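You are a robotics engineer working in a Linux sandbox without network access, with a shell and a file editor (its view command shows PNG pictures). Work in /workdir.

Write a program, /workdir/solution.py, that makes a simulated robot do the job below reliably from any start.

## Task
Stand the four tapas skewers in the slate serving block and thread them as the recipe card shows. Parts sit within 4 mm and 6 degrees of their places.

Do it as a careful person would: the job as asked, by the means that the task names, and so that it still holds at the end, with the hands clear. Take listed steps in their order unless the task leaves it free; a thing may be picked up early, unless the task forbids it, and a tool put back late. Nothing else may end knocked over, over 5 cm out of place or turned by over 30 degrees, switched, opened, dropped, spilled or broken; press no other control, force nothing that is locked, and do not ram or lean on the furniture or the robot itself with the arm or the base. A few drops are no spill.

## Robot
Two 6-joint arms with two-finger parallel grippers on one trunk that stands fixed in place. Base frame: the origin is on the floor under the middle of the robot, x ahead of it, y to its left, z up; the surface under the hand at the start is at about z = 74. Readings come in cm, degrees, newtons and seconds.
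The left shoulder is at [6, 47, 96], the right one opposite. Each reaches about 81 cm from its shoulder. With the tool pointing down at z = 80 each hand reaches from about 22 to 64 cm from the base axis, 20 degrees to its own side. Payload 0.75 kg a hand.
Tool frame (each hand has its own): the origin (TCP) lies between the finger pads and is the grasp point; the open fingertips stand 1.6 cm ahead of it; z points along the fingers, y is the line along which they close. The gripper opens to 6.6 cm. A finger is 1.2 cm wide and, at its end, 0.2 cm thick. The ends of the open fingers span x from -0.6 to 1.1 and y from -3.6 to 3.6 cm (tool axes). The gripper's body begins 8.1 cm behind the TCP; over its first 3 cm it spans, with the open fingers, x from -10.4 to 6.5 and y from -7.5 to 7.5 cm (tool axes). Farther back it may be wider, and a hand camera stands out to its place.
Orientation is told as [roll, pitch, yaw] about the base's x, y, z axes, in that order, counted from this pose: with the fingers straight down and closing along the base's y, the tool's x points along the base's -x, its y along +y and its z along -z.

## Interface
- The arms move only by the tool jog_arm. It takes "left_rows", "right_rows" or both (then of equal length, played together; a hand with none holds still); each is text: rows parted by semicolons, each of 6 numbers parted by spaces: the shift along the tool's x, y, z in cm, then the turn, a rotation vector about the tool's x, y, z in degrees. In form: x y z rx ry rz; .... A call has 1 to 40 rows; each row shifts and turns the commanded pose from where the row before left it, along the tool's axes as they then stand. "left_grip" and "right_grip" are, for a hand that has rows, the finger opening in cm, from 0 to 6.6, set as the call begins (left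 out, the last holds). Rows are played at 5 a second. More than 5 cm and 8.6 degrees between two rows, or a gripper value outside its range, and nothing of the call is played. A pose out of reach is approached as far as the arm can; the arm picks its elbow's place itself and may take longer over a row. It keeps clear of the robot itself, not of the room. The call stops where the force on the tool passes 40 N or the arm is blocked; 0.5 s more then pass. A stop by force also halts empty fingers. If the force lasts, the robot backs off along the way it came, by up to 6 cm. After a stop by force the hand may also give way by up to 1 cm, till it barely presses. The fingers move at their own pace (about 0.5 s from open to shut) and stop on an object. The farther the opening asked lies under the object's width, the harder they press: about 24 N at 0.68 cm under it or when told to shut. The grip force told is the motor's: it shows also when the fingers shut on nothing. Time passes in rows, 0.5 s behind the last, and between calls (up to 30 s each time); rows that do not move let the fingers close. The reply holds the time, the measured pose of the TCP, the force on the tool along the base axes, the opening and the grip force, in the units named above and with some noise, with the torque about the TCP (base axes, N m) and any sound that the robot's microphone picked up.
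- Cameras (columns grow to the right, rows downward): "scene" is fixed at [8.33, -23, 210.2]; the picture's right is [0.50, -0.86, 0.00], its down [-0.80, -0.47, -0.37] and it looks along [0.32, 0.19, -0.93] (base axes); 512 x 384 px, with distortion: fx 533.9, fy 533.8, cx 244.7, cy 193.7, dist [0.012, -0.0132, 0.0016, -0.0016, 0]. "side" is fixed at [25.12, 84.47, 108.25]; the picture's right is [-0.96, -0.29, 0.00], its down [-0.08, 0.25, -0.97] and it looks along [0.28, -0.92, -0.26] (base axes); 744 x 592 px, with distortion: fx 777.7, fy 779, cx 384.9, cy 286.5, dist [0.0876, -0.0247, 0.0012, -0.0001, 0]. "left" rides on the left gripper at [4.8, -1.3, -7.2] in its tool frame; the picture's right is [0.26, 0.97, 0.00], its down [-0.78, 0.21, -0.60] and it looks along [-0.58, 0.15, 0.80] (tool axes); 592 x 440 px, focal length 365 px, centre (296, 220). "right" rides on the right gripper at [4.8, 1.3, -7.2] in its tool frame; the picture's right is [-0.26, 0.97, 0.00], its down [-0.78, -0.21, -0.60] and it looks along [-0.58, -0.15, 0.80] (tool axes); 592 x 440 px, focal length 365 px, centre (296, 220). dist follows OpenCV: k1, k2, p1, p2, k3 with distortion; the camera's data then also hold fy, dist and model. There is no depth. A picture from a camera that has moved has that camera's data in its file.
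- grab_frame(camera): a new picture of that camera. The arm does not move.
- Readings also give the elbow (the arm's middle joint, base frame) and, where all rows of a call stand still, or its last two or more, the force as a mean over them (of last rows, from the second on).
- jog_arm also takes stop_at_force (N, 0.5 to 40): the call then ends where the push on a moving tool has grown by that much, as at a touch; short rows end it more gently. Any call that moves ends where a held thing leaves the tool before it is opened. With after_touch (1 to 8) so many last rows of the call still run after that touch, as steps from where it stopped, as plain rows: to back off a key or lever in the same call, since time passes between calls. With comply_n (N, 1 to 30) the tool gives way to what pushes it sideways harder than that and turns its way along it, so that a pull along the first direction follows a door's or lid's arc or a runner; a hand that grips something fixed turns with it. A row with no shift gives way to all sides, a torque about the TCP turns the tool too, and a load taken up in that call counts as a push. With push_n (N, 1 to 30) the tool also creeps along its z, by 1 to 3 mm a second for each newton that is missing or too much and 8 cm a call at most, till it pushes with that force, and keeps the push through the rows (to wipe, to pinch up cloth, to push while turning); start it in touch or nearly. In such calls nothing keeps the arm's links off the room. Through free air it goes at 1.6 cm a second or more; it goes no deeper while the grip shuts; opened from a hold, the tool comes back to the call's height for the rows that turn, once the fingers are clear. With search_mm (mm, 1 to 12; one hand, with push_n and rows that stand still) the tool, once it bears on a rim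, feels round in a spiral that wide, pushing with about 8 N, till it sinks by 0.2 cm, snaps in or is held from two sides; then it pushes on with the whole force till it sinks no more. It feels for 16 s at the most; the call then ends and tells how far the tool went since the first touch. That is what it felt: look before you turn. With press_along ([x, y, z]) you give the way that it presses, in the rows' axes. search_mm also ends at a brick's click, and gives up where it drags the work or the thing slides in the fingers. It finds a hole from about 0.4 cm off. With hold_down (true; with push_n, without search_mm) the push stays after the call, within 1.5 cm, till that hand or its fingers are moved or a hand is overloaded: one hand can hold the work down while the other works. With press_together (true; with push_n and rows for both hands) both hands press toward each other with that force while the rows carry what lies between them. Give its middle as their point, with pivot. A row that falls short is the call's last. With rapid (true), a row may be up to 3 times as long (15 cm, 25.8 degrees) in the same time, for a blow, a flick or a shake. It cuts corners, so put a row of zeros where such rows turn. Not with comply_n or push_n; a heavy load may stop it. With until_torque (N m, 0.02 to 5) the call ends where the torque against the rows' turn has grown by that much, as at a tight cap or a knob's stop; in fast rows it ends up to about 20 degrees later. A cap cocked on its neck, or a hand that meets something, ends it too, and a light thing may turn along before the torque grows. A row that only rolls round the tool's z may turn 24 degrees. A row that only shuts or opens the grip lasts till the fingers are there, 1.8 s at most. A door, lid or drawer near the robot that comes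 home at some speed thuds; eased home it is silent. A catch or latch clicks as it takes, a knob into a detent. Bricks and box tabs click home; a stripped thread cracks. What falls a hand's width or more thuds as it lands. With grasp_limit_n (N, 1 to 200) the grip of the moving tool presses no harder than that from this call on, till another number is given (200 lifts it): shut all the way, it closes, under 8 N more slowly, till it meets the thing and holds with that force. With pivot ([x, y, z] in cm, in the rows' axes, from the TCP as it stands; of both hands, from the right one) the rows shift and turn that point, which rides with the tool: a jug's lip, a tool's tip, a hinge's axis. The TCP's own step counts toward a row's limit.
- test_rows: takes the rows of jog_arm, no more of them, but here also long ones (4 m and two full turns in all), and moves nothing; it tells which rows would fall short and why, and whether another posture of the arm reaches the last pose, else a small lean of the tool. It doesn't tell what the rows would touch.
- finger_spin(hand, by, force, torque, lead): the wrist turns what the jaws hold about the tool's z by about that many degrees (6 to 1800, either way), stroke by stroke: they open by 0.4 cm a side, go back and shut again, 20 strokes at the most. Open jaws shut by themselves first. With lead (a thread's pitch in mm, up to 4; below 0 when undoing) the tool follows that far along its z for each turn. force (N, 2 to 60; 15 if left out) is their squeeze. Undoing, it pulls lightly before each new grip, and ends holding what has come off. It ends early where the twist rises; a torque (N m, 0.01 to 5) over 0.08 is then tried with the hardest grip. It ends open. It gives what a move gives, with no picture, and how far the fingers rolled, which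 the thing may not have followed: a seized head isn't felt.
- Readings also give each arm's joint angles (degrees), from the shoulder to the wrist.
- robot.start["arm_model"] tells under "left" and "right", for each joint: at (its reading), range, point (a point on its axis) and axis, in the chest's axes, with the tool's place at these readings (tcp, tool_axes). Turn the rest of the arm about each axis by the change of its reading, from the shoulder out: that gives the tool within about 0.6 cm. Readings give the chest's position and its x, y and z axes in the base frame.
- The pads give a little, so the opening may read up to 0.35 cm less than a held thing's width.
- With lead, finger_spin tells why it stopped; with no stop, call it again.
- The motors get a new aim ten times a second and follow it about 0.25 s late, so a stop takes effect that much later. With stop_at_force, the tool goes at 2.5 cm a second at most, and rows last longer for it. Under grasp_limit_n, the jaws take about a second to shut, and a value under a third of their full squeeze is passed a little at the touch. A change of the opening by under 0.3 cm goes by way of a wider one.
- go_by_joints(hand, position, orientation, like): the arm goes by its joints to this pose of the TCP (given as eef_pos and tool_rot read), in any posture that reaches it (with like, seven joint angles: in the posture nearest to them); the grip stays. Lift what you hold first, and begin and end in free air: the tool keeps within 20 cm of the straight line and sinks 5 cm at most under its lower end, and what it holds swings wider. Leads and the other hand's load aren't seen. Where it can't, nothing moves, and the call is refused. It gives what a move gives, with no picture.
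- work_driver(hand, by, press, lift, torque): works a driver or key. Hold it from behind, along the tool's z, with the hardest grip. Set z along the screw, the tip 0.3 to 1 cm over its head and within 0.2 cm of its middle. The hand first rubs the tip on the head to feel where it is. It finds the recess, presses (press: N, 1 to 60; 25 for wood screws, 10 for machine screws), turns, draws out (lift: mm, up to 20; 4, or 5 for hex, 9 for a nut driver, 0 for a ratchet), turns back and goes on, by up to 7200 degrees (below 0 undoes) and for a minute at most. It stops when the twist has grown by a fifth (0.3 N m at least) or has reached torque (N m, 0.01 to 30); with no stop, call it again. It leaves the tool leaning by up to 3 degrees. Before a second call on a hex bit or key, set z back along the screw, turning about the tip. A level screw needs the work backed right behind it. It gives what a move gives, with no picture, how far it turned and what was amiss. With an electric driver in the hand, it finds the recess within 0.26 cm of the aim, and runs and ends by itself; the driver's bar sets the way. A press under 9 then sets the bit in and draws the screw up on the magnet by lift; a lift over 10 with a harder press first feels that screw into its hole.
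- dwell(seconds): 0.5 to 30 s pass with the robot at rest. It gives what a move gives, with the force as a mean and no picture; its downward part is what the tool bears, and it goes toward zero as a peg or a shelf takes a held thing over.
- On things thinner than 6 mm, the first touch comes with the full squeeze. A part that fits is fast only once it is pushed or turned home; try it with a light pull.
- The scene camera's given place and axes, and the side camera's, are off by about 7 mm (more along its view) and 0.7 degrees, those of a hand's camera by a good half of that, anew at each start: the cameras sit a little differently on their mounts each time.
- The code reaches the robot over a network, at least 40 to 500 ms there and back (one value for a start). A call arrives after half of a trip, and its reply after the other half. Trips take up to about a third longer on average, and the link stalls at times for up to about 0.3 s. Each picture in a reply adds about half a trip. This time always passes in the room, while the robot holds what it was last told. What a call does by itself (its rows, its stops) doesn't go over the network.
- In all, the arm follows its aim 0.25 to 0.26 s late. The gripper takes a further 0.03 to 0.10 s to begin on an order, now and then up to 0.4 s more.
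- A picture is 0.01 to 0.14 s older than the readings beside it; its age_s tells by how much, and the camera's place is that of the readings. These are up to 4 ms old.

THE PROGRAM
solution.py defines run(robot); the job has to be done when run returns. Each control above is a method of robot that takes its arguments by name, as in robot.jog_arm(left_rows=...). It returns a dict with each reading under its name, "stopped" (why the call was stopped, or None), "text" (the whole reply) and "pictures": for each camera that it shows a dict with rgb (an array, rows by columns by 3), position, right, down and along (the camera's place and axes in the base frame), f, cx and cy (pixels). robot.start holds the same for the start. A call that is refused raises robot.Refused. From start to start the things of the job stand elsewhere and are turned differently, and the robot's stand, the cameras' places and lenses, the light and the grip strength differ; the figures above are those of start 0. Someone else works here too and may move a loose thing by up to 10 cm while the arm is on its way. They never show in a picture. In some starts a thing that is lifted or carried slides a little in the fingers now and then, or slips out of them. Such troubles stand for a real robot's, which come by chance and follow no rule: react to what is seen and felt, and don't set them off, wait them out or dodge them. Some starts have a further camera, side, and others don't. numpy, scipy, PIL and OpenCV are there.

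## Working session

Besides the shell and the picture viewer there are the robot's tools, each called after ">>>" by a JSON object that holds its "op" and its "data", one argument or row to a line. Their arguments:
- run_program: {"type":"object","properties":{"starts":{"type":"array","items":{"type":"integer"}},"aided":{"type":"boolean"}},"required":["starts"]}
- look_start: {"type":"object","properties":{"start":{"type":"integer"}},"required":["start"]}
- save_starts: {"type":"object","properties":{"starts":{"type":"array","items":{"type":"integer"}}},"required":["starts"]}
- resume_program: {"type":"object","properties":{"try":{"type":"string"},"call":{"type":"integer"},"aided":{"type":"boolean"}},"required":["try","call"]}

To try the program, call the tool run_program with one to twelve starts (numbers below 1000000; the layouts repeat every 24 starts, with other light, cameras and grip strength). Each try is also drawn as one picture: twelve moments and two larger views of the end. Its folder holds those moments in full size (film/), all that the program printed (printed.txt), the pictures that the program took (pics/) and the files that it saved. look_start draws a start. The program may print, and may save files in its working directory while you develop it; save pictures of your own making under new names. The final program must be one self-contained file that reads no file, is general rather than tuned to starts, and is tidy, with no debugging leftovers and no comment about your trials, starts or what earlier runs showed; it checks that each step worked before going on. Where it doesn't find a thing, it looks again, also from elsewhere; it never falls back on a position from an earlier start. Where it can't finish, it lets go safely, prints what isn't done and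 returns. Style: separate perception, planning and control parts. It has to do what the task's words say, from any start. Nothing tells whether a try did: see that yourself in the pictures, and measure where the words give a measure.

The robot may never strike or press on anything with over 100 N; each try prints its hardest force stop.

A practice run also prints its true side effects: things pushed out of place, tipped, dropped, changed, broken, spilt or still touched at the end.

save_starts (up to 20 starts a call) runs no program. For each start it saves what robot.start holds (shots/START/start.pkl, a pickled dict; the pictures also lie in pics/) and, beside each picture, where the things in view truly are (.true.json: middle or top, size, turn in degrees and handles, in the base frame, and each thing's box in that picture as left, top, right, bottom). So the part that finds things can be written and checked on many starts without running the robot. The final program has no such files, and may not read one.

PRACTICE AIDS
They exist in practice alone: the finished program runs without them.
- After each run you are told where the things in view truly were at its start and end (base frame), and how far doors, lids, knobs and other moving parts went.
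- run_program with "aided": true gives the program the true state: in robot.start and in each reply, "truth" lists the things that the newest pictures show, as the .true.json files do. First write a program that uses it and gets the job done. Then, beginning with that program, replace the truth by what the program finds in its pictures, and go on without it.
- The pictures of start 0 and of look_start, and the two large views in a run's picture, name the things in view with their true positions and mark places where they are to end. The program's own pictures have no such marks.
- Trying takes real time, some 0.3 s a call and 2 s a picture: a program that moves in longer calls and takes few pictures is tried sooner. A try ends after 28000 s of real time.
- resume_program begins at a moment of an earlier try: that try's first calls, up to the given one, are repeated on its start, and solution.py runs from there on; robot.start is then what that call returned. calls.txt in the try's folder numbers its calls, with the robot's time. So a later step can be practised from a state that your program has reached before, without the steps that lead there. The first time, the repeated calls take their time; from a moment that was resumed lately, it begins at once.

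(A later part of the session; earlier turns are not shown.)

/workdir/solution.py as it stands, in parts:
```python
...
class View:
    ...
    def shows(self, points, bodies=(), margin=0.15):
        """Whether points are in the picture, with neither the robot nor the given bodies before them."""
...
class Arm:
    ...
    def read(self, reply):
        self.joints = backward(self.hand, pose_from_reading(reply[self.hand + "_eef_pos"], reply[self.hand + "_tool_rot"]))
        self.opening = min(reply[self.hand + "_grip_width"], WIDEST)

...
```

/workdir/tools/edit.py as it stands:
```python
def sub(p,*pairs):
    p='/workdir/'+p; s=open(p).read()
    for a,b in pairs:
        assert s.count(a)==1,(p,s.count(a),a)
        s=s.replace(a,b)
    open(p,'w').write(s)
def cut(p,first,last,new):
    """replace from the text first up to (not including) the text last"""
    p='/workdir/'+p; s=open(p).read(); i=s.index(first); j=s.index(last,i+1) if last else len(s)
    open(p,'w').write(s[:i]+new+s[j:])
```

```bash
cd /workdir; cat src/38_finding.py src/39_table.py
```

```text
# =============================================================================
# Perception: finding things on the table
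# =============================================================================

CELL = 0.5
GRID = np.stack(np.meshgrid(np.arange(16.0, 92.0, CELL), np.arange(-76.0, 70.0, CELL), [0.0], indexing="ij"), -1)[:, :, 0]
CERTAIN, SURE, LIKELY, SLAB_EDGES = 0.85, 0.78, 0.55, 0.55


def on_worktop(spots, margin=0.0):
    return np.all(np.abs(spots[..., :2] - [49.6, -6.0]) < np.subtract([32.4, 66.0], margin), -1)


def mosaic(views, heights, measure, bodies=()):
    """Maps of the table at given heights: the mean of some measures over the views that show a cell."""
    points = (GRID + np.multiply.outer(heights, UP)).reshape(-1, 3)
    total, maps = np.zeros(len(points)), 0.0
    for view in views:
        seen = view.shows(points, bodies, 0.3)
        sight = place(view.pose) - points[seen]
        weight = sight[:, 2] ** 2 / np.sum(sight * sight, 1)
        values = np.array(measure(view, view.project(points[seen])))
        maps = maps + np.zeros((len(values), len(points)))
        total[seen] += weight
        maps[:, seen] += weight * values
    return (maps / (total + 0.1)).reshape((-1,) + GRID.shape[:2]).astype(np.float32)


def colours(*names):
    def measure(view, pixels):
        tone = view.tone(pixels)
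        return [likeness(tone, name) for name in names]
    return measure


def dark_spots(view, pixels):
    """A measure that shows pale things on a pale board by their bore or their shade."""
    light, strength = tones(view.rgb)[..., 0], []
    for width in (3.0, 8.0):
        smooth = cv2.GaussianBlur(light, (0, 0), width)
        xx, xy, yy = (cv2.Sobel(smooth, -1, 2 - k, k, scale=0.25) for k in range(3))
        strength.append(width**2 * (0.5 * (xx + yy) - np.hypot(0.5 * (xx - yy), xy)))
    return [np.clip(view.sample(pixels, cv2.dilate(np.max(strength, 0), np.ones((7, 7)))) / 0.1, 0.0, 1.0)]


def peaks(merit, count, apart):
    """The highest spots of a map, or of a stack of maps, some way apart: layer, place and merit of each."""
    merit, found = merit.reshape((-1,) + GRID.shape[:2]).copy(), []
    for _ in range(count):
        layer, row, column = np.unravel_index(merit.argmax(), merit.shape)
        found.append((layer, GRID[row, column], merit.max()))
        merit[:, np.linalg.norm(GRID - GRID[row, column], axis=-1) < apart] = -1.0
    return found


def slab_guesses(views, name, count, bodies=()):
    """The likeliest poses of a flat-topped thing, or of the card by its foot."""
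    half = SHAPES[name].half
    height, middle = half[2], np.zeros(3)
    yaws = np.radians(np.arange(0.0, 180.0, 4.0))
    if name == "card":
        height, middle, half, yaws = 0.0, np.array([2.0, 0.0, 0.0]), np.array([2.0, half[1]]), yaws / 2 - np.pi / 4
    colour, wood = mosaic(views, TABLE + height, colours(name, "wood"), bodies)
    steps = np.arange(-50, 51) * CELL
    offsets = np.stack(np.meshgrid(steps, steps, [0.0], indexing="ij"), -1)[:, :, 0]
    merits = []
    for yaw in yaws:
        local = offsets @ about(2, yaw) - middle
        beyond = (np.abs(local[..., :2]) - half[:2]).max(-1)
        inside, around = beyond < -0.3, (beyond > 0.3) & (beyond < 2.5) & ((name != "card") | (local[..., 0] < 0))
        inside, around = np.float32(inside / inside.sum()), np.float32(around / around.sum())
        standing_out = cv2.filter2D(colour, -1, inside - around, borderType=cv2.BORDER_CONSTANT)
        on_wood = cv2.filter2D(wood, -1, around, borderType=cv2.BORDER_CONSTANT)
        merits.append(standing_out * np.minimum(1.0, 0.1 + 1.5 * on_wood))
    return [frame(spot + TABLE * UP, about(2, yaws[layer])) for layer, spot, _ in peaks(np.array(merits), count, 10.0)]


def bodies_of(things):
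    return [body for thing in things for body in thing.bodies()]


def near(thing, spot, distance):
    """Whether a thing is within a distance of a spot, seen from above."""
    return np.linalg.norm((place(thing.pose) - spot)[:2]) < distance


def best_views(views, thing, bodies, count=4):
    """The views that show most of a thing and from nearest, taken from places apart."""
    points = carry(thing.pose, thing.shape.skin[::len(thing.shape.skin) // 24 + 1])
    merits = np.array([view.shows(points, bodies, -0.2).mean() for view in views])
    merits = (merits > 0.15) * merits**2 * [min(view.scale(points.mean(0)), 25.0) for view in views]
    sights, chosen = unit([place(view.pose) - points.mean(0) for view in views]), []
    while len(chosen) < count and merits.max() > 0.0:
        chosen.append(merits.argmax())
        merits *= np.minimum(1.0, 0.4 + 1.5 * np.linalg.norm(sights - sights[chosen[-1]], axis=1))
        merits[chosen] = 0.0
    return [views[index] for index in chosen]


def covered(spots, things, names, margin):
    """Whether spots lie within a margin of things of some kinds, seen from above; all behind the card counts."""
    within = np.zeros(spots.shape[:-1], bool)
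    for thing in (thing for thing in things if thing.name in names):
        x, y, _ = np.moveaxis((spots - place(thing.pose)) * [1.0, 1.0, 0.0], -1, 0)
        if thing.name in SLABS:
            x, y, _ = np.moveaxis(carry(inverse(thing.pose), spots), -1, 0)
        along = x > -margin if thing.name == "card" else np.abs(x) < thing.shape.half[0] + margin
        within |= along & (np.abs(y) < thing.shape.half[1] + margin)
    return within


def support(spots, slabs):
    """The height of what lies under spots."""
    return TABLE + np.max([SHAPES[name].half[2] * covered(spots, slabs, (name,), 0.0)
                           for name in ("block", "rack", "board")], 0)


def above_ground(points, slabs):
    """How far points are from the table and from what stands on it; negative inside."""
    return np.min([points[..., 2] - TABLE] + [slab.shape.parts[0].distance(carry(inverse(slab.pose), points))
                                             for slab in slabs], 0)


def postures(name):
    """The ways in which a piece can come to rest: on an end, on its side or leaning."""
    standing = about(2, np.radians(np.arange(0.0, 90.0, 15.0 if name == "manchego" else 90.0)))
    lying = about(2, np.radians(np.arange(0.0, 180.0, 15.0))) @ about(1, np.pi / 2)
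    return standing, lying, about(2, np.radians(np.arange(0.0, 360.0, 30.0))) @ about(1, np.pi / 4)


def bore_shown(piece, views, bodies):
    """From -1 to 1: whether the piece's bore is dark in the views that should show it."""
    evidence = 0.0
    for view in views:
        sight = place(inverse(piece.pose) @ view.pose)
        end = np.sign(sight[2]) * piece.shape.half[2]
        points = carry(piece.pose, np.concatenate([ring(0.12, end, 4), ring(0.62, end, 8)]))
        if abs(unit(sight)[2]) > 0.4 and view.shows(points, bodies).all():
            light = view.tone(view.project(points))[:, 0]
            evidence += np.clip((np.median(light[4:]) - light[:4].mean()) / 0.15 - 1.0, -1.0, 1.0)
    return evidence / max(len(views), 1)


Find = namedtuple("Find", "merit thing")


def merit_of(find):
    return find.merit


def judge(name, found, views, bodies, slabs, known=False):
    """How credible a fit is, by its edges, its colour and its bore, and by whether it rests on something.

    Glare or deep shade may hide the colour of a thing that is already known to be there.
    """
    thing = Thing(name, found.pose)
    afloat = above_ground(carry(found.pose, thing.shape.points), slabs).min()
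    merit = found.edges + (0.12 * bore_shown(thing, views, bodies) if name in PIECES else 0.0)
    if name == "skewer":
        merit = 0.47 * (merit + np.mean([agreement(Thing("handle", thing.pose), view, bodies) for view in views]))
    merit *= min(1.0, 0.7 * known + found.colour / 0.25) * np.exp(-excess(abs(afloat) - 0.35, 0.5))
    thing.pose = shifted(thing.pose, -afloat * UP)
    return Find(0.0 if covered(place(found.pose)[None], slabs, ("card",), 0.5)[0] else merit, thing)


def identify(name, spot, views, things, known=False):
    """The best find of a piece that lies near a spot, in whichever posture."""
    slabs = [thing for thing in things if thing.name in SLABS]
    piece = Thing(name, frame(spot + (support(spot[None], slabs)[0] + 1.0 - spot[2]) * UP))
    views = best_views(views, piece, bodies_of(things), 5)
    if len(views) < 2 - known:
        return Find(0.0, piece)
    bodies = bodies_of([thing for thing in things if near(thing, spot, thing.shape.extent + 5.0)])
    first = fit(piece, views, leeway(0.0, 30.0, 1.0, 0.5), 1.5, bodies, reaches=(0.4, 0.25))
    best = judge(name, first, views, bodies, slabs, known)
    for rotations, tilt in zip(postures(name), (2.0, 10.0, 15.0)):
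        trials = [fit(Thing(name, frame(place(first.pose), rotation)), views, leeway(tilt, 10.0, 0.5, 0.5), 0.0,
                      bodies, reaches=(0.4, 0.25, 0.14, 0.08)) for rotation in rotations]
        best = max([best] + [judge(name, trial, views, bodies, slabs, known) for trial in trials], key=merit_of)
        if best.merit > SURE or max(trial.edges * min(1.0, trial.colour / 0.25) for trial in trials) < 0.25:
            break
    return best


def piece_spots(views, things, name):
    """Spots where a piece of a kind may lie, the likeliest first."""
    slabs = [thing for thing in things if thing.name in SLABS]
    heights, bodies = support(GRID, slabs), bodies_of(things)
    colour = mosaic(views, heights + 1.3, colours(name), bodies)[0]
    maps = [cv2.GaussianBlur(colour, (0, 0), 1.2) - cv2.GaussianBlur(colour, (0, 0), 5.0)]
    if name == "onion":
        pale = covered(GRID, slabs, ("card",), 3.0) | covered(GRID, slabs, ("board",), 1.0)
        dark = cv2.GaussianBlur(mosaic(views, heights + 1.8, dark_spots, bodies)[0], (0, 0), 0.7)
        maps = [maps[0] * ~pale, 0.6 * dark * cv2.dilate(colour, np.ones((3, 3)))]
    ground = on_worktop(GRID) & ~covered(GRID, slabs, ("card", "rack"), 0.3) & ~covered(GRID, things, PIECES + ("skewer",), 0.5)
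    found = [peak for merit in maps for peak in peaks(merit * ground, 16, 2.0)]
    return [spot for _, spot, merit in sorted(found, key=lambda peak: -peak[2]) if merit > 0.08]


def overlap(one, other):
    """Whether two finds are of one and the same thing."""
    beads = [carry(thing.pose, thing.shape.beads[:, :3]) for thing in (one, other)]
    return np.median(KDTree(beads[0]).query(beads[1])[0]) < (0.8 if one.name == "skewer" else 1.5)


def distinct(finds, missing, least):
    """The best finds that have a least merit, no two at one place and no more of a kind than are missing."""
    things = []
    for merit, thing in sorted(finds, key=merit_of, reverse=True):
        if (merit > least and sum(other.name == thing.name for other in things) < missing[thing.name]
                and not any(overlap(other, thing) for other in things)):
            things.append(thing)
    return things


def find_pieces(views, things, missing):
    """Pieces that are not among the known things; missing tells how many of each kind."""
    finds = []
    for name in sorted((name for name in PIECES if missing[name] > 0), key=lambda name: name == "onion"):
        for spot in piece_spots(views, things + distinct(finds, missing, SURE), name):
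            sure = distinct(finds, missing, SURE)
            if sum(piece.name == name for piece in sure) >= missing[name]:
                break
            if not any(near(piece, spot, 1.5) for piece in sure):
                finds.append(identify(name, spot, views, things + sure))
    return distinct([find for find in finds if not any(
        near(thing, place(find.thing.pose), 1.2) for thing in things if thing.name in PIECES)], missing, LIKELY)


def share_in_sight(thing, views):
    points = carry(thing.pose, thing.shape.skin)
    return np.any([view.shows(points) for view in views], 0).mean()


def fit_slab(slab, views, bodies):
    return fit(slab, best_views(views, slab, bodies, 6), leeway(0.0, 4.0, 1.5, 0.0), 2.0, bodies,
               reaches=(1.0, 0.5, 0.25, 0.1))


def thin_lines(view, bodies):
    """The sight lines to both ends of each thin line that a view shows beside some bodies."""
    ground = cv2.medianBlur(view.rgb, 11).astype(np.float32)
    standing_out = np.linalg.norm((view.rgb - ground) @ OPPONENTS, axis=-1) > 0.15 * (0.5 * ground.max(-1) + 15.0)
    ends = cv2.HoughLinesP(np.uint8(standing_out), 1.0, np.radians(1.0), 20, minLineLength=25, maxLineGap=3)
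    ends = np.reshape([] if ends is None else ends, (-1, 2, 2))
    rays = unit(np.dstack([(ends - view.centre) / view.focal, np.ones(ends.shape[:2])])) @ axes(view.pose).T
    far = place(view.pose) + 90.0 * np.linspace(rays[:, 0], rays[:, 1], 16, axis=1)
    return rays[np.mean(view.shows(far, bodies, 0.3) * view.thin_line(view.project(far)), 1) > 0.4]


def triangulate(eye, rays, other_eye, other_rays):
    """The stretches in space that a line from one eye can have in common with a line from another."""
    planes = unit(np.cross(other_rays[:, 0], other_rays[:, 1]))
    slopes = np.einsum("aei,bi->abe", rays, planes)
    depths = (planes @ (other_eye - eye))[:, None] / np.where(np.abs(slopes) < 0.15, np.inf, slopes)
    line, other = np.nonzero(np.all((depths > 8.0) & (depths < 60.0), -1))
    ends = eye + depths[line, other, :, None] * rays[line]
    points = np.linspace(ends[:, 0], ends[:, 1], 16, axis=1)
    sides = np.cross(other_rays[other], planes[other, None]) * [[-1.0], [1.0]]
    common = np.all(np.einsum("npi,nei->npe", points - other_eye, sides) > 0.0, -1)
    first, last, rows = common.argmax(1), 15 - common[:, ::-1].argmax(1), np.arange(len(points))
    return np.stack([points[rows, first], points[rows, last]], 1)[common.sum(1) > 5]


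def shaft_shown(ends, views, bodies):
    """From 0 to 1 for pairs of ends: whether some views show a thin line all the way between them."""
    points = np.linspace(ends[:, 0], ends[:, 1], 12, axis=1)
    lengths, (seen, shown) = np.linalg.norm(ends[:, 1] - ends[:, 0], axis=1), np.zeros((2, len(ends), 12))
    for view in views:
        pixels = view.project(points)
        stretch = np.linalg.norm(pixels[:, -1] - pixels[:, 0], axis=1) / lengths
        weights = view.shows(points, bodies, 0.05) * np.minimum(1.0, stretch[:, None] / 9.0) ** 2
        some = weights.any(1)
        seen += weights
        shown[some] += weights[some] * view.thin_line(pixels[some])
    return np.mean(shown / (seen + 0.2), 1)


def shaft_guesses(views, things, count):
    """The middles and directions of the likeliest shafts anywhere on the table, at whichever slant."""
    slabs = [thing for thing in things if thing.name in SLABS]
    bodies = bodies_of([thing for thing in things if thing.name == "card" or thing not in slabs])
    lines = [(place(view.pose), thin_lines(view, bodies)) for view in views]
    ends = np.concatenate([np.zeros((0, 2, 3))] + [triangulate(*one, *other) for one, other in itertools.combinations(lines, 2)])
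    lengths, heights = np.linalg.norm(ends[:, 1] - ends[:, 0], axis=1), above_ground(ends, slabs)
    keep = ((lengths > 2.5) & (lengths < 13.0) & (heights.min(1) > 0.0) & (heights.min(1) < 5.0) & (heights.mean(1) > 0.3)
            & on_worktop(ends, (2.0, 12.0)).all(1) & ~covered(ends, slabs, ("card",), 0.0).any(1))
    ends, lengths = ends[keep], lengths[keep]
    merits = shaft_shown(ends, views, bodies_of(things)) * np.minimum(1.0, 0.6 + lengths / 15.0)
    guesses = []
    while len(guesses) < count and merits.max(initial=0.0) > 0.4:
        middle, way = ends[merits.argmax()].mean(0), unit(np.subtract(*ends[merits.argmax()]))
        guesses.append((middle, way * np.sign(way[2])))
        merits[np.linalg.norm(np.cross(ends - middle, way), axis=2).max(1) < 0.8] = 0.0
    return guesses


def skewer_along(middle, way, views, things):
    """The best find of a skewer whose shaft runs through a point, in a direction or against it."""
    slabs, bodies = [thing for thing in things if thing.name in SLABS], bodies_of(things)
    finds = []
    for pointing, height in itertools.product((way, UP if way[2] > 0.9 else -way), np.arange(2.0, 7.7, 0.8)):
        skewer = Thing("skewer", frame(middle, turn_between(UP, pointing)) @ frame(-height * UP))
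        chosen = best_views(views, skewer, bodies)
        if len(chosen) > 1:
            found = fit(skewer, chosen, leeway(6.0, 6.0, 0.4, 0.4), 0.4, bodies, pivot=frame(middle),
                        reaches=(0.4, 0.25, 0.14, 0.08))
            finds.append(judge("skewer", found, chosen, bodies, slabs))
    return max(finds, key=merit_of, default=Find(0.0, None))


def find_skewers(views, things, missing):
    """Skewers that are not among the known things: in the rack, or else wherever they have fallen."""
    rack, finds = next(thing for thing in things if thing.name == "rack"), []
    for along in RACK_HOLES if missing["skewer"] else ():
        skewer = Thing("skewer", rack.pose @ frame((along, 0.0, COLLAR_IN_RACK)))
        if not any(thing.name == "skewer" and near(thing, place(skewer.pose), 1.5) for thing in things):
            finds.append(fit_seated(skewer, best_views(views, skewer, bodies_of(things)), bodies_of(things)))
    racked = distinct(finds, missing, LIKELY)
    if len(racked) < missing["skewer"]:
        finds = [skewer_along(*guess, views, things + racked) for guess in shaft_guesses(views, things + racked, 10)]
        racked += distinct(finds, missing - Counter(skewer=len(racked)), LIKELY)
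    return racked


# =============================================================================
# Perception: keeping track of everything on the table
# =============================================================================

class Table:
    """What is known of the slabs, of the loose things and of the stack in each of the block's holes."""

    def __init__(self, slabs):
        self.slabs, self.unsure = slabs, set(slabs)
        self.block, self.rack, self.card = (next(slab for slab in slabs if slab.name == name)
                                            for name in ("block", "rack", "card"))
        self.loose, self.held = [], None
        self.stacks = [[] for _ in BLOCK_HOLES]

    def things(self, but=()):
        return [thing for thing in self.slabs + self.loose + sum(self.stacks, []) if thing not in but]

    def around(self, thing):
        """The bodies that may hide a thing."""
        reach = 12.0 + thing.shape.extent * (thing.name in SLABS)
        return bodies_of([other for other in self.things(but=[thing])
                          if near(other, place(thing.pose), other.shape.extent + reach)])

    def missing(self):
        """How many things of each kind are not accounted for."""
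        known = self.things(but=self.unsure) + [self.held] * (self.held is not None)
        return (Counter(sum(RECIPE, ())) + Counter(slab.name for slab in self.slabs)
                - Counter(thing.name for thing in known))

    def open_holes(self):
        """The holes that still lack the lowest unfinished layer."""
        layer = min(len(stack) for stack in self.stacks)
        return [hole for hole, stack in enumerate(self.stacks) if len(stack) == layer < len(RECIPE)]

    def next_on(self, hole):
        """The thing that belongs in a hole next, posed as it will sit there."""
        names = [layer[hole] for layer in RECIPE[:len(self.stacks[hole]) + 1]]
        halves = [COLLAR_TOP] + [SHAPES[name].half[2] for name in names[1:]]
        height = COLLAR_IN_BLOCK + sum(halves[:-1]) + sum(halves[1:])
        return Thing(names[-1], self.block.pose @ frame((BLOCK_HOLES[hole], 0.0, height)))

    def foreseen(self, layers, but=None):
        """The table as it will be with so many layers done and one thing out of the way."""
        later = copy.copy(self)
        done = sum(RECIPE[:layers], ())
        later.loose = [thing for thing in self.loose if thing.name not in done and thing is not but]
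        later.stacks = [[thing for thing in stack if thing is not but] for stack in self.stacks]
        for hole, stack in enumerate(later.stacks):
            while len(stack) < layers:
                stack.append(later.next_on(hole))
        return later

    def take(self, thing):
        for group in [self.loose] + self.stacks:
            if thing in group:
                group.remove(thing)
        self.held = thing

    def put(self, pose, hole):
        self.held.pose, self.held.put_aside = pose, hole is None
        (self.loose if hole is None else self.stacks[hole]).append(self.held)
        self.held = None

    def update(self, views):
        """Checks the known things that the views show, and searches the views for the missing ones."""
        for slab in self.slabs:
            self.locate(slab, views)
        self.loose = [thing for thing in self.loose if self.confirm(thing, views, self.follow) is not False]
        if self.block not in self.unsure:
            self.check_stacks(views)
        self.loose += find_skewers(views, self.things(), self.missing())
        self.loose += find_pieces(views, self.things(), self.missing())

    def locate(self, slab, views):
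        """Fits a slab to the views where it was, or else wherever it has got to."""
        if share_in_sight(slab, views) < 0.5 and slab not in self.unsure:
            return
        others = [other for other in self.slabs if other is not slab and other not in self.unsure]
        best = fit_slab(slab, views, bodies_of(others))
        if best.edges < SLAB_EDGES:
            guesses = [Thing(slab.name, pose) for pose in slab_guesses(views, slab.name, 4, bodies_of(others))]
            fits = [fit_slab(guess, views, bodies_of(others)) for guess in guesses if share_in_sight(guess, views) > 0.6
                    and not any(near(other, place(guess.pose), 5.0) for other in others)]
            best = max([best] + fits, key=lambda found: found.edges)
        if best.edges < SLAB_EDGES:
            self.unsure.add(slab)
            return
        self.unsure.discard(slab)
        pose = best.pose
        if pose[:3, 0] @ slab.pose[:3, 0] < 0.0:
            pose = pose @ frame(rotation=about(2, np.pi))
        for thing in sum(self.stacks, []) if slab is self.block else ():
            thing.pose = pose @ inverse(slab.pose) @ thing.pose
        slab.pose = pose

    def confirm(self, thing, views, check):
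        """Whether a check finds a thing at its place; None if the views do not show that place well."""
        bodies = self.around(thing)
        views = [view for view in best_views(views, thing, bodies) if view.scale(place(thing.pose)) > 7.0
                 and len(outline(thing.shape, thing.pose, view, bodies).points) > 15]
        if len(views) < 2:
            return None
        found = check(thing, views, bodies)
        if found.merit > LIKELY:
            thing.pose = found.thing.pose
        return bool(found.merit > LIKELY)

    def follow(self, thing, views, bodies):
        if thing.name in PIECES:
            return identify(thing.name, place(thing.pose), views, self.things(but=[thing]), known=True)
        found = fit(thing, views, leeway(3.0, 5.0, 0.5, 0.2), 0.8, bodies)
        if is_lying(thing):
            return judge(thing.name, found, views, bodies, self.slabs)
        return max(fit_seated(thing, views, bodies), fit_seated(Thing(thing.name, found.pose), views, bodies), key=merit_of)

    def check_stacks(self, views):
        """Takes from each stack what is no longer on top of it, or adds what has fallen into place."""
        for hole, stack in enumerate(self.stacks):
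            while stack and self.confirm(stack[-1], views, fit_seated) is False:
                stack.pop()
            while len(stack) < len(RECIPE):
                expected = self.next_on(hole)
                if not self.missing()[expected.name] or not self.confirm(expected, views, fit_seated):
                    break
                stack.append(expected)
            if len(stack) > 1:
                self.confirm(stack[0], views, fit_seated)
```

```bash
cd /workdir; grep -n "Setback\|cannot be made\|not seen" runs/022_start8[67]/notes.txt; grep -B8 -A6 "cannot be made" runs/022_start86/notes.txt | cut -c1-220; echo; grep -B12 -A8 "not seen" runs/022_start87/notes.txt | cut -c1-220
```

```text
runs/022_start86/notes.txt:175:526 !!! Setback the tomato has moved
runs/022_start86/notes.txt:213:627 !!! Setback a skewer in the block cannot be made out
runs/022_start87/notes.txt:42:154 !!! Setback the skewer is not seen in its place
614  seated 0.80 tomato [-0.03  0.17  0.04] t0.2  4 
614  seated 0.77 skewer [ 0.02  0.12 -0.06] t2.1  2 
614 update 4 views; missing {} stacks [4, 4, 4, 4] blk [ 36.47 -18.42  74.  ] []
614 === right skewer [36.49 -9.48 78.51] t0 h0
621  seated 0.90 skewer [-0.06  0.02 -0.05] t0.4  3 
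621  righted False
621 === right skewer [ 36.53 -15.33  78.51] t0 h0
627  seated 0.49 skewer [-0.02 -0.01  0.03] t0.4  3 
627 !!! Setback a skewer in the block cannot be made out
639  seated 0.87 olive [ 0.01 -0.03 -0.06] t0.7  3 
639  seated 0.81 tomato [ 0.14 -0.06  0.03] t1.0  3 
639  seated 0.38 skewer [ 0.03 -0.05  0.02] t0.6  3 
639  seated 0.85 olive [ 0.06 -0.01  0.01] t2.0  3 
639  seated 0.82 tomato [0.08 0.03 0.02] t2.1  2 
639 update 3 views; missing {} stacks [4, 4, 4, 4] blk [ 36.45 -18.37  74.  ] []

127  home [ 0.01 -0.04  0.16] [-6.0, 4.5, 1.5]
131  seated 0.93 skewer [-0.05 -0.07  0.07] t1.0  1 
131 === right skewer [ 58.2  -10.68  77.91] t0 h0 -> [ 26.   -14.    74.69] cost 19.4 lean 50 drop 0.4 open 3.0
136  seated 0.88 skewer [0.11 0.13 0.12] t0.4  2 
136  seated 0.89 skewer [-0.   -0.    0.01] t0.4  2 
136  follow 0.89 skewer [ 58.31 -10.55  78.05] t0 h0 d [0.11 0.12 0.14] 2
138  track skewer [ 58.29 -10.55  78.07] t0 h0
140  track skewer [ 58.29 -10.55  78.09] t1 h0
144  held 0.91 [ 0.44 -0.03  1.43] moved 0.10 2.5 axis [-0.8  -0.02 -0.6 ] w 1.27
146  held 0.82 [ 0.41 -0.04  1.42] moved 0.03 1.0 axis [-0.81 -0.02 -0.59] w 1.27
152  follow 0.73 skewer [ 26.06 -13.81  74.72] t88 h90 d [0.06 0.19 0.03] 1
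154  follow 0.54 skewer [ 25.92 -13.83  74.72] t88 h90 d [-0.08  0.17  0.03] 2
154 !!! Setback the skewer is not seen in its place
164  follow 0.87 gherkin [ 38.1  -33.38  74.91] t1 h0 d [ 0.15 -0.02 -0.  ] 2
164  follow 0.74 tomato [ 39.22 -19.05  75.22] t1 h0 d [0.1  0.02 0.02] 2
164  follow 0.91 onion [ 43.69 -24.79  76.17] t2 h0 d [ 0.16  0.18 -0.21] 2
164  follow 0.72 tomato [36.87 -9.89 75.2 ] t0 h0 d [ 0.03  0.   -0.01] 3
164  follow 0.66 skewer [ 25.88 -13.75  74.7 ] t89 h90 d [-0.12  0.25  0.01] 3
164 update 3 views; missing {} stacks [0, 0, 0, 1] blk [59.4  8.  74. ] ['skewer [ 25.88 -13.75  74.7 ] t89 h90']
164 === left skewer [ 25.88 -13.75  74.7 ] t89 h90 -> 2 cost 6.7 lean 35 drop 0.0 open 3.8
169  follow 0.79 skewer [ 25.83 -13.63  74.69] t90 h90 d [-0.04  0.12 -0.01] 2
```

```bash
cd /workdir; cat tools/build.py; python3 tools/build.py; wc solution.py; head -30 solution.py; echo ...; grep -n "^# [A-Z]" solution.py | cut -c1-170; echo; grep -n -i "open(\|pickle\|truth\|import os\|time\.\|TODO\|debug\|print(" solution.py; echo; grep -n -i '"""\|#' solution.py | grep -i "start\b\|starts\b\|\brun\b\|runs\b\|trial\|earlier\|seed\|layout" | cut -c1-170
```

```text
import glob,sys
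def source(extra=(),upto='99'):
    fs=[f for f in sorted(glob.glob('/workdir/src/*.py')) if f.split('/')[-1][:2]<=upto]
    return ''.join(open(f).read() for f in fs+list(extra))
if __name__=='__main__':
    open('/workdir/solution.py','w').write(source(sys.argv[1:]))
  2602  15106 131282 solution.py
import copy
import itertools
from collections import Counter, namedtuple

import cv2
import numpy as np
from scipy.spatial import ConvexHull, KDTree
from scipy.spatial.transform import Rotation

# =============================================================================
# Geometry: rigid frames (4 x 4 matrices; cm and radians) and the arm's linkage
# =============================================================================

UP = np.array([0.0, 0.0, 1.0])
HANDS = ("left", "right")
TOOL_DOWN = np.diag([-1.0, 1.0, -1.0])
SHOULDER = {"left": np.array([6.0, 47.0, 96.0]), "right": np.array([6.0, -47.0, 96.0])}
UPPER_ARM = np.array([5.955, 0.0, 30.0])
FOREARM = 30.0
HAND_LENGTH = 19.974
LINK_TO_TOOL = np.array([[0.0, 0.0, 1.0], [0.0, 1.0, 0.0], [-1.0, 0.0, 0.0]])


def unit(v):
    v = np.asarray(v, float)
    return v / np.maximum(np.linalg.norm(v, axis=-1, keepdims=True), 1e-12)


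def excess(value, scale):
    return (np.maximum(value, 0.0) / scale) ** 2
...
11:# Geometry: rigid frames (4 x 4 matrices; cm and radians) and the arm's linkage
216:# Models: the recipe, the things on the table and the gripper
220:# The card's steps 2 to 5: one layer after another, each from the leftmost hole to the rightmost.
229:# Heights on a skewer count from the middle of its collar.
341:# The finger on the tool's +y side, with y counted from its pad at the tip.
346:# Stretches of the finger's outline as its hand's camera sees it, and the way that is outward there.
351:# The fingers' rail, the hand camera, the bracket opposite it and the wrist.
378:# Perception: pictures, colours and edges
381:# Each colour is a stroke in the plane of log(red / green) and log(green / blue), counted from the
579:# Perception: fitting a thing's pose to pictures
674:# Perception: where the tools and their cameras truly are
815:# Perception: things in the hand and right before it
896:# Perception: finding things on the table
1221:# Perception: keeping track of everything on the table
1350:# Planning: reach, clearance and routes
1355:# How readily each joint takes part in a fine move; the fewer joints move, the less their friction spoils it.
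1488:# Planning: where to look from
1582:# Planning: grasps, and moves of one thing from where it is to where it belongs
1590:# A place for a thing: its pose there, the turns about its own axis that will do, how far above the pose
1593:# How to pick: how much wider than the thing the fingers open, how far past its middle they reach,
1728:# Planning: which move comes next
1732:# How far above a hole or a skewer's tip the last, careful part of the way begins.
1917:# Control: one arm
2075:# Control: moving about and looking
2223:# Control: picking things up and putting them in place
2226:# Where to aim, try after try, along and across the camera's line of sight, in steps that suit a peg or a bore.
2469:# The job
2472:# Pictures that leave nothing to reckon with are a setback like any other.

2348:            print(f"The {self.thing.name} did not go straight into place; trying again.")
2498:                print(f"Setback: {setback}.")
2581:            print(f"Setback while clearing away: {setback}.")
2582:    print("NOT DONE: the hands are not clear.")
2590:        print(f"Hole {hole + 1}: " + (f"NOT DONE, {', '.join(faults)}." if faults else "done."))
2599:        print(f"Giving up: {setback}.")

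98:    """Poses on the straight way from start to end."""
488:        """From 0 to 1 for rows of pixels: whether a line a few pixels wide runs along the row by each."""
564:    """Robust least squares about a start that is known to within the given spreads.
1193:    """The best find of a skewer whose shaft runs through a point, in a direction or against it."""
```

```bash
cd /workdir; cat src/45_grasps.py src/47_plan.py src/36_close.py
```

```text
# =============================================================================
# Planning: grasps, and moves of one thing from where it is to where it belongs
# =============================================================================

BACK_OFF, RELEASE = 7.0, 0.9
PAD_MIDDLE, FINGERTIP = 0.3, 1.66
TIGHTEST = 0.05
ANY_TURN, QUARTER_TURNS = np.radians(np.arange(0.0, 360.0, 10.0)), np.radians(np.arange(0.0, 360.0, 90.0))

# A place for a thing: its pose there, the turns about its own axis that will do, how far above the pose
# the straight way in begins and the thing may be let go, what is around, and the block's hole if it is one.
Berth = namedtuple("Berth", "pose turns entry highest_release room hole")
# How to pick: how much wider than the thing the fingers open, how far past its middle they reach,
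# the step between the poses that are tried and how far the hand banks, both in degrees.
Style = namedtuple("Style", "cost spare depth step banks")
PICK_STYLES = (Style(0.0, 1.6, 0.8, 5.0, (0.0,)),
               Style(2.0, 0.8, 0.4, 2.5, (-8.0, 0.0, 8.0)),
               Style(5.0, 0.6, 0.15, 1.25, (-15.0, -8.0, 0.0, 8.0, 15.0)))
Pick = namedtuple("Pick", "cost tool grip opening")
Placing = namedtuple("Placing", "cost pose drop")
Move = namedtuple("Move", "cost thing hand pick berth way")


def backed(tools, distance):
    return tools @ frame(np.multiply.outer(distance, -UP))


def crowding(gaps):
    return np.where(gaps > TIGHTEST, 2.0 * excess(1.3 - gaps, 1.0), np.inf)


def hold_tools(thing, headings, leans, banks, deepest):
    """Tool poses that have a thing between the fingertips, which stay above its underside."""
    half = thing.shape.parts[0].corners.max(0)
    beneath = min(half[0], half[2]) - 0.25 - 0.5 * np.abs(np.sin(leans)) - (half[0] + 0.4) * np.abs(np.sin(banks))
    ahead = np.minimum(np.maximum(beneath / np.cos(leans), 0.35), deepest)
    grasp = np.stack([np.full(len(leans), PAD_MIDDLE), np.zeros(len(leans)), FINGERTIP - ahead], -1)
    tools = frame(place(thing.pose), leaning(headings, leans, banks)) @ frame(-grasp)
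    return shifted(tools, np.multiply.outer(np.maximum(ahead * np.cos(leans) - beneath, 0.0), UP))


def picks_in_style(calibration, room, thing, style):
    """The best way to pick a thing up for each way that it can sit in the hand."""
    lying = is_lying(thing)
    square, askew = np.radians(np.arange(0.0, 360.0, 2 * style.step)), [0.0]
    if thing.name == "manchego" or lying:
        square = own_heading(thing) + QUARTER_TURNS
        askew = np.radians(np.arange(-30.0, 30.1, 1.5 * style.step))
    square, askew, leans, banks = (grid.ravel() for grid in np.meshgrid(
        square, askew, np.radians(np.arange(-55.0, 55.1, style.step)), np.radians(style.banks)))
    tools = hold_tools(thing, square + askew, leans, banks, style.depth)
    grips = inverse(hold_tools(thing, square, leans, 0.0 * banks, style.depth)) @ thing.pose
    half = thing.shape.parts[0].corners.max(0)
    openings = style.spare + 2 * (half.max() if lying else half[0]) + 2.0 * np.abs(np.sin(askew))
    if thing.name == "manchego":
        openings += 2.0 * np.abs(np.sin(banks))
    cost = (style.cost + strain(calibration, tools) + (leans / 0.7) ** 2 + (askew / 0.2) ** 2 + (banks / 0.2) ** 2
            + 0.2 * strain(calibration, backed(tools, BACK_OFF)) + 0.2 * strain(calibration, shifted(tools, 2.0 * UP)))
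    for failed in thing.failed_picks:
        cost += 3.0 * (np.sum(axes(tools) * axes(failed), (1, 2)) > 1.0 + 2.0 * np.cos(np.radians(25)))
    if thing.name == "skewer":
        cost[np.abs(grips[:, 1, 2]) > 0.3] = np.inf
    worst = np.zeros(len(cost))
    for distance in (0.0, 1.0, 2.5, 4.5, BACK_OFF):
        left = np.isfinite(cost + worst)
        if left.any():
            worst[left] = np.maximum(worst[left], crowding(room.clearance(
                calibration.hand, backed(tools[left], distance), openings[left])))
    cost, best = cost + worst, {}
    for index in np.argsort(cost)[:np.isfinite(cost).sum()]:
        best.setdefault(tuple(np.round(grips[index, :3, 2] * 15.0) + 0.0), index)
    return [Pick(cost[index], tools[index], grips[index], openings[index]) for index in best.values()]


def picks(calibration, room, thing):
    """Ways to pick a thing up; the more cramped styles are tried where the others give no good way."""
    found = []
    for style in PICK_STYLES:
        if not any(pick.cost < style.cost + 3.0 for pick in found):
            found += picks_in_style(calibration, room, thing, style)
    return found


def following(tool, before, after):
    """A tool pose, planned for a thing as it seemed to lie before, for where it has been seen since."""
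    swing = about(2, off_square(own_heading(after) - own_heading(before)))
    return frame(place(after.pose), swing) @ frame(-place(before.pose)) @ tool


def placings(calibration, name, grips, berth):
    """The best way to bring a thing into a berth, or None, for each way that it sits in the hand."""
    hand, poses = calibration.hand, berth.pose @ frame(rotation=about(2, berth.turns))
    if name != "skewer":
        poses = np.concatenate([poses, poses @ frame(rotation=about(0, np.pi))])
    owner, poses = np.repeat(np.arange(len(grips)), len(poses)), np.tile(poses, (len(grips), 1, 1))
    tools = poses @ inverse(np.array(grips))[owner]
    sensible = (tools[:, 2, 2] < -np.cos(np.radians(68))) & (np.abs(tools[:, 2, 1]) < 0.35)
    owner, poses, tools = owner[sensible], poses[sensible], tools[sensible]
    width = 2 * SHAPES[name].parts[0].corners[:, 0].max()
    worst, cost, drops = np.zeros(len(tools)), np.full(len(tools), np.inf), np.zeros(len(tools))
    for height in np.append(np.linspace(berth.entry, 0.4, int(berth.entry / 1.2) + 2), 0.0):
        here = np.where(np.isfinite(worst), strain(calibration, shifted(tools, height * UP)), np.inf)
        left = np.isfinite(here)
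        if left.any():
            here[left] += crowding(np.minimum(*(berth.room.clearance(hand, shifted(tools[left], height * UP), opening)
                                                for opening in (width, width + RELEASE))))
        worst = np.maximum(worst, here)
        if height <= berth.highest_release:
            better = worst + 1.2 * height + 1.5 * (height > 0.0) < cost
            cost[better], drops[better] = (worst + 1.2 * height + 1.5 * (height > 0.0))[better], height
    cost += (np.arccos(np.minimum(-tools[:, 2, 2], 1.0)) / 0.7) ** 2
    best = [None] * len(grips)
    for index in np.argsort(cost)[:np.isfinite(cost).sum()]:
        best[owner[index]] = best[owner[index]] or Placing(cost[index], poses[index], drops[index])
    return best


def cost_of(option):
    return option.cost


def cheapest(options):
    return min((option for option in options if option is not None), key=cost_of, default=None)


def pick_options(calibrations, things, thing):
    """By hand, the ways to pick up one of some things."""
    room = Room(things)
    return {hand: picks(calibrations[hand], room, thing) for hand in HANDS if within_reach(hand, thing.pose)}


def within_reach(hand, pose):
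    return np.linalg.norm((place(pose) - SHOULDER[hand])[:2]) < LONGEST_SPAN + HAND_LENGTH


def direct_move(calibrations, thing, options, berth):
    """The best move of a thing straight into a berth, by one of its picks; None if there is none."""
    moves = []
    for hand, choices in options.items():
        if choices and within_reach(hand, berth.pose):
            ways = placings(calibrations[hand], thing.name, [pick.grip for pick in choices], berth)
            moves += [Move(pick.cost + way.cost, thing, hand, pick, berth, way)
                      for pick, way in zip(choices, ways) if way]
    return cheapest(moves)


# =============================================================================
# Planning: which move comes next
# =============================================================================

DETOUR, HOPELESS = 6.0, 80.0
# How far above a hole or a skewer's tip the last, careful part of the way begins.
ENTRY = 1.5
CROOKED = {"skewer": np.radians(2.2), "manchego": np.radians(3.5)}


def hole_berth(table, hole, but=None):
    """The berth for what belongs in a hole next."""
    stack, wanted = table.stacks[hole], table.next_on(hole)
    room = Room(table.things(but=[but] + stack[1:]))
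    if not stack:
        return Berth(wanted.pose, ANY_TURN, ENTRY - PEG_END - COLLAR_TOP, 0.0, room, hole)
    to_tip = TABLE + COLLAR_IN_BLOCK + SKEWER_TIP - place(wanted.pose)[2]
    return Berth(wanted.pose, QUARTER_TURNS if wanted.name == "manchego" else ANY_TURN,
                 to_tip + wanted.shape.half[2] + ENTRY, to_tip - 0.8, room, hole)


def free_spots(table, thing):
    """Spots on the table or on a board that have room around them, and how much."""
    spots = GRID[::4, ::4].reshape(-1, 3)
    spots = spots[(spots[:, 0] > 25.0) & (spots[:, 0] < 62.0) & (np.abs(spots[:, 1]) < 46.0)]
    spots = spots + np.multiply.outer(support(spots, table.slabs), UP)
    others = table.things(but=[thing])
    spots = spots[~covered(spots, others, ("block", "rack", "card"), 4.0)
                  & (covered(spots, others, ("board",), 2.5) == covered(spots, others, ("board",), -2.0))]
    skin = np.concatenate([carry(other.pose, other.shape.skin) for other in others if other.name != "board"])
    space = KDTree(skin[:, :2]).query(spots[:, :2])[0]
    return spots[space > 3.5], space[space > 3.5]


def resting_berths(table, thing, spot):
    """Berths at a spot: upright if the thing can stand, and lying in various directions if it cannot or lies."""
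    room, half = Room(table.things(but=[thing])), thing.shape.parts[0].corners.max(0)
    berths = [] if thing.name == "skewer" else [Berth(frame(spot + half[2] * UP), ANY_TURN, 3.0, 0.4, room, None)]
    if thing.name == "skewer" or tilt_of(thing.pose) > np.radians(65):
        for heading in np.radians(np.arange(0.0, 360.0, 45.0)):
            pose = frame(spot + half[0] * UP, about(2, heading) @ about(1, np.pi / 2))
            beads = carry(pose, thing.shape.beads[:, :3])
            if room.tree.query(beads)[0].min() > 2.5 and np.all(support(beads, table.slabs) == spot[2]):
                berths.append(Berth(pose, QUARTER_TURNS if thing.name == "manchego" else ANY_TURN, 3.0, 0.4, room, None))
    return berths


def laying_down(calibration, table, load, tool):
    """A tool pose near another that has a load just above a free spot, however it sits in the hand; or None."""
    spots, space = free_spots(table, load)
    spots = spots[np.argsort(np.linalg.norm(spots - place(tool), axis=1) - 3.0 * np.minimum(space, 9.0))[:60:4]]
    headings, leans = np.meshgrid(ANY_TURN[::2], np.radians(np.arange(-50.0, 51.0, 10.0)))
    tools = frame(rotation=leaning(headings.ravel(), leans.ravel(), 0.0))
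    lowest = carry(tools, np.concatenate([carry(load.pose, load.shape.corners), FINGER]))[..., 2].min(1)
    heights = np.tile((tools @ load.pose)[:, 2, 3] - lowest, len(spots))
    tools = shifted(tools, spots[:, None] + np.multiply.outer(0.5 - lowest, UP)).reshape(-1, 4, 4)
    cost = heights + strain(calibration, tools) + strain(calibration, shifted(tools, 3.0 * UP))
    best = np.argsort(cost)[:min(300, np.isfinite(cost).sum())]
    if len(best):
        best = best[Room(table.things()).clearance(calibration.hand, tools[best], 4.0) > 1.0]
    return tools[best[0]] if len(best) else None


def righting(part, block):
    """The motion that sets a skewer upright in its hole, or a cube square with the block."""
    if part.name == "skewer":
        pivot, rotation = along_axis(part, PEG_MIDDLE), turn_between(part.pose[:3, 2], UP)
    else:
        pivot, rotation = place(part.pose), about(2, off_square(heading_of(block.pose[:3, 0]) - own_heading(part)))
    return frame(pivot, rotation) @ frame(-pivot)


def is_crooked(part, block):
    return part.name in CROOKED and np.linalg.norm(turn_vector(axes(righting(part, block)))) > CROOKED[part.name]


def handle_of(part):
    """What to take hold of to set a part right: a skewer's bare point, or else the part itself."""
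    return Thing("point", part.pose @ frame((SKEWER_TIP - POINT_LENGTH) * UP)) if part.name == "skewer" else copy.copy(part)


def layer_of(thing):
    return next(number for number, names in enumerate(RECIPE) if thing.name in names)


def onward_cost(calibrations, table, thing, pose, holes):
    """What it will cost to take a thing, put down so, to one of some holes when its turn has come."""
    later, staged = table.foreseen(layer_of(thing), but=thing), Thing(thing.name, pose)
    options = pick_options(calibrations, later.things() + [staged], staged)
    moves = [direct_move(calibrations, staged, options, hole_berth(later, hole)) for hole in holes]
    return np.mean([move.cost if move else HOPELESS for move in moves]) if moves else 0.0


def holes_for(table, thing):
    layer = layer_of(thing)
    return [hole for hole, stack in enumerate(table.stacks) if len(stack) <= layer and RECIPE[layer][hole] == thing.name]


def staging_move(calibrations, table, thing, options, holes):
    """The best move of a thing to a free spot from which it gets to some holes; None if there is none."""
    spots, space = free_spots(table, thing)
    stretch = {hand: np.linalg.norm((spots - SHOULDER[hand])[:, :2], axis=1) for hand in HANDS}
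    pairs = itertools.product([hand for hand in options if options[hand]], HANDS) if len(spots) else ()
    awkward = {(giver, taker): sum(excess(np.abs(stretch[hand] - 45.0) - 7.0, 7.0) for hand in {giver, taker})
               + excess(9.0 - space, 3.0) + 2.0 * covered(spots, table.slabs, ("block",), 12.0) for giver, taker in pairs}
    best = None
    for _ in range(5):
        for (giver, _), drawback in awkward.items():
            spot = spots[drawback.argmin()]
            drawback[np.linalg.norm(spots - spot, axis=1) < 7.0] += 100.0
            for berth in resting_berths(table, thing, spot):
                move = direct_move(calibrations, thing, {giver: options[giver]}, berth)
                if move and (best is None or move.cost + DETOUR < best.cost):
                    onward = onward_cost(calibrations, table, thing, move.way.pose, holes)
                    best = cheapest([best, move._replace(cost=move.cost + DETOUR + onward)])
        if best and best.cost < HOPELESS / 3:
            break
    return best


def rescuing_move(calibrations, table):
    """A move that puts aside a piece which the skewers would fence in."""
    for piece in table.loose:
        if piece.name in PIECES and near(piece, place(table.block.pose), 30.0):
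            fenced = table.foreseen(layer_of(piece) + 1, but=piece).things() + [piece]
            later = cheapest(sum(pick_options(calibrations, fenced, piece).values(), []))
            if later is None or later.cost > 8.0:
                options = pick_options(calibrations, table.things(), piece)
                now = cheapest(sum(options.values(), []))
                if now and (later is None or now.cost < later.cost - 4.0):
                    return staging_move(calibrations, table, piece, options, holes_for(table, piece))
    return None


def clearing_move(calibrations, table, thing):
    """A move that puts aside a piece which lies in the way of a thing."""
    for other in table.loose:
        if other.name in PIECES and other is not thing and near(other, place(thing.pose), 6.0):
            if any(pick_options(calibrations, table.things(but=[other]), thing).values()):
                return staging_move(calibrations, table, other, pick_options(calibrations, table.things(), other),
                                    holes_for(table, other))
    return None


def shared_cost(moves, things, holes):
    """The least that it costs to share out things among holes."""
    return min(sum(min(moves[pair].cost, 20.0) if moves.get(pair) else 20.0 for pair in zip(order, holes))
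               for order in itertools.permutations(things + [None] * (len(holes) - len(things)), len(holes)))


def next_move(calibrations, table, holding=None):
    """The move to make next, or None; holding gives the pick that a hand has already made, by hand.

    The hole that is farthest from the hand that serves it comes first, since full holes bar the way.
    """
    wanted = {hole: table.next_on(hole).name for hole in table.open_holes()}
    rescue = rescuing_move(calibrations, table) if "skewer" in wanted.values() and not holding else None
    if rescue:
        return rescue
    options = {table.held: holding} if holding else {thing: pick_options(calibrations, table.things(), thing)
                                                     for thing in table.loose if thing.name in wanted.values()}
    moves = {(thing, hole): direct_move(calibrations, thing, options[thing], hole_berth(table, hole, thing))
             for thing in options for hole in wanted if wanted[hole] == thing.name}
    direct = {hole: min((move for (_, to), move in moves.items() if move and to == hole), default=None,
                        key=lambda move: move.cost + shared_cost(moves, [other for other in options if other is not move.thing],
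                                                                 [other for other in wanted if other != hole]))
              for hole in wanted}

    def remoteness(hole):
        hands = [direct[hole].hand] if direct[hole] else HANDS
        return min(np.linalg.norm(place(table.next_on(hole).pose) - SHOULDER[hand]) for hand in hands)

    holes = sorted(wanted, key=remoteness, reverse=True)
    for hole in holes:
        move = cheapest(moves.get((thing, hole)) for thing in options if thing.put_aside)
        if move and move.cost < 3 * DETOUR:
            return move
    for hole in holes:
        move = direct[hole]
        if move is None or move.cost > 2 * DETOUR:
            move = cheapest([move] + [staging_move(calibrations, table, thing, options[thing], [hole])
                                      for thing in options if thing.name == wanted[hole]])
        if move and move.cost < HOPELESS:
            return move
    if holding:
        return staging_move(calibrations, table, table.held, holding, holes_for(table, table.held))
    return cheapest(clearing_move(calibrations, table, thing) for thing in options)


# =============================================================================
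# Perception: things in the hand and right before it
# =============================================================================

def is_lying(thing):
    return tilt_of(thing.pose) > np.radians(15)


def own_heading(thing):
    """The heading that tells how a thing is turned; round things that stand have none to tell."""
    if is_lying(thing):
        return heading_of(thing.pose[:3, 2])
    return heading_of(thing.pose[:3, 0]) if thing.name == "manchego" else 0.0


def off_square(angle):
    """An angle less the nearest multiple of a quarter turn."""
    return (angle + np.pi / 4) % (np.pi / 2) - np.pi / 4


def pressed_side(load):
    """The direction, in a load's own frame, along which the pads press it."""
    across = load.pose[1, :3]
    if load.name == "manchego" or abs(across[2]) > 0.8:
        return np.sign(across) * (np.abs(across) == np.abs(across).max())
    return unit(across * [1.0, 1.0, 0.0])


def pressed_width(load):
    return np.ptp(load.shape.parts[0].corners @ pressed_side(load))


def fit_held(load, view):
    """The find of a load, which is posed in the tool's frame and may have slid or turned between the pads."""
    centre = place(load.pose) * [1.0, 0.0, 1.0]
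    squared = turn_between(axes(load.pose) @ pressed_side(load), [0.0, 1.0, 0.0]) @ axes(load.pose)
    swung = about(1, np.radians([8, -8, 18, -18, 32, -32, 50, -50, 70, -70, 90])) @ squared
    spread, best = np.array([*np.radians([3.0, 6.0, 3.0]), 0.25, 0.06, 0.25]), None
    for rotation, search in itertools.product([squared, axes(load.pose), *swung], (0.3, 1.0)):
        guess = Thing(load.name, view.tool @ frame(centre, rotation))
        found = fit(guess, [view], spread, search, slack=0.0, pivot=view.tool @ frame(centre))
        best = found if best is None or found.edges > best.edges + 0.04 else best
        if best.edges > CERTAIN:
            break
    # One picture tells little of distance, so a load that has not moved across the line of sight keeps most of it.
    pose = inverse(view.tool) @ best.pose
    sight, shift = unit(centre - place(inverse(view.tool) @ view.pose)), place(pose) - centre
    if np.linalg.norm(np.cross(sight, shift)) < 0.2:
        pose = shifted(pose, -0.65 * (shift @ sight) * sight)
    return Find(best.edges, Thing(load.name, pose))


def along_axis(thing, height):
    """The point at a height on a thing's own axis."""
    return place(thing.pose) + height * thing.pose[:3, 2]


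def fit_standing(skewer, views, bodies, slack=0.03):
    """The fit of a skewer that stands in a hole, upright or leaning as far as the hole lets it."""
    foot, best = frame(along_axis(skewer, PEG_MIDDLE)), None
    leans = np.radians(np.concatenate([np.zeros((1, 3)), ring(4.5, count=8), ring(8.0, count=12)]))
    for pose in [skewer.pose, *(foot @ frame(rotation=turn(leans)) @ frame(-PEG_MIDDLE * UP))]:
        found = fit(Thing("skewer", pose), views, leeway(2.0, 0.0, 0.2, 0.12), 0.35, bodies, slack, foot, (0.12, 0.1, 0.07))
        best = found if best is None or found.edges > best.edges + 0.02 else best
        if best.edges > CERTAIN:
            break
    return best


def fit_seated(thing, views, bodies):
    """The find of a thing that should sit in a hole or on a skewer, a cube at whichever turn."""
    if thing.name == "skewer":
        best = fit_standing(thing, views, bodies)
    else:
        turns = np.radians(np.arange(0.0, 90.0, 15.0 if thing.name == "manchego" else 90.0))
        spread = leeway(2.5, 8.0 * (thing.name == "manchego"), 0.35, 0.12)
        best = max((fit(Thing(thing.name, thing.pose @ frame(rotation=about(2, angle))), views, spread, search, bodies)
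                    for angle in turns for search in (0.3, 0.8)), key=lambda found: found.edges)
    return Find(best.edges * min(1.0, 0.5 + best.colour / 0.2), Thing(thing.name, best.pose))
```

```bash
cd /workdir; cat > tools/_e.py <<'E'
from edit import *
sub('src/10_geometry.py', ("import copy\nimport itertools\n",
'''"""Stands four tapas skewers in the slate serving block and threads them layer by layer, as the recipe card shows.

Perception fits models of the things to pictures, and calibrates each arm and its camera on the block.
Planning chooses the next thing, the hand, the grasp, the vantages and a free way.
Control makes each move by sight, checks its outcome and looks at things again after any setback.
"""

import copy
import itertools
'''))
E
python3 tools/_e.py && python3 tools/build.py && python3 -c "
import ast,collections,re
src=open('solution.py').read(); t=ast.parse(src)
names=[n.name for n in ast.walk(t) if isinstance(n,(ast.FunctionDef,ast.ClassDef))]+[x.id for n in t.body if isinstance(n,ast.Assign) for tg in n.targets for x in ast.walk(tg) if isinstance(x,ast.Name)]
print('unused',[n for n in set(names) if len(re.findall(r'\b'+n+r'\b',src))<2])
print(max(len(l) for l in src.splitlines()), len(src.splitlines()))
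g={}; exec(compile(src,'s','exec'),g); print(g['run'])
"; head -12 solution.py; tail -14 solution.py; md5sum solution.py; cp solution.py keep/solution_clean_a.py
```

```text
unused ['run']
129 2609
<function run at 0x7f27a63d2c00>
"""Stands four tapas skewers in the slate serving block and threads them layer by layer, as the recipe card shows.

Perception fits models of the things to pictures, and calibrates each arm and its camera on the block.
Planning chooses the next thing, the hand, the grasp, the vantages and a free way.
Control makes each move by sight, checks its outcome and looks at things again after any setback.
"""

import copy
import itertools
from collections import Counter, namedtuple

import cv2
                  + [f"the {part.name} is crooked" for part in stack if is_crooked(part, table.block)])
        print(f"Hole {hole + 1}: " + (f"NOT DONE, {', '.join(faults)}." if faults else "done."))


def run(robot):
    workplace = Workplace(robot)
    try:
        workplace.set_up()
        Job(workplace).work()
    except TROUBLES as setback:
        print(f"Giving up: {setback}.")
    if workplace.table:
        clear_away(workplace)
    report(workplace.table)
e4f68c9e46330dfaa31e5a9633f9ca70  solution.py
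```

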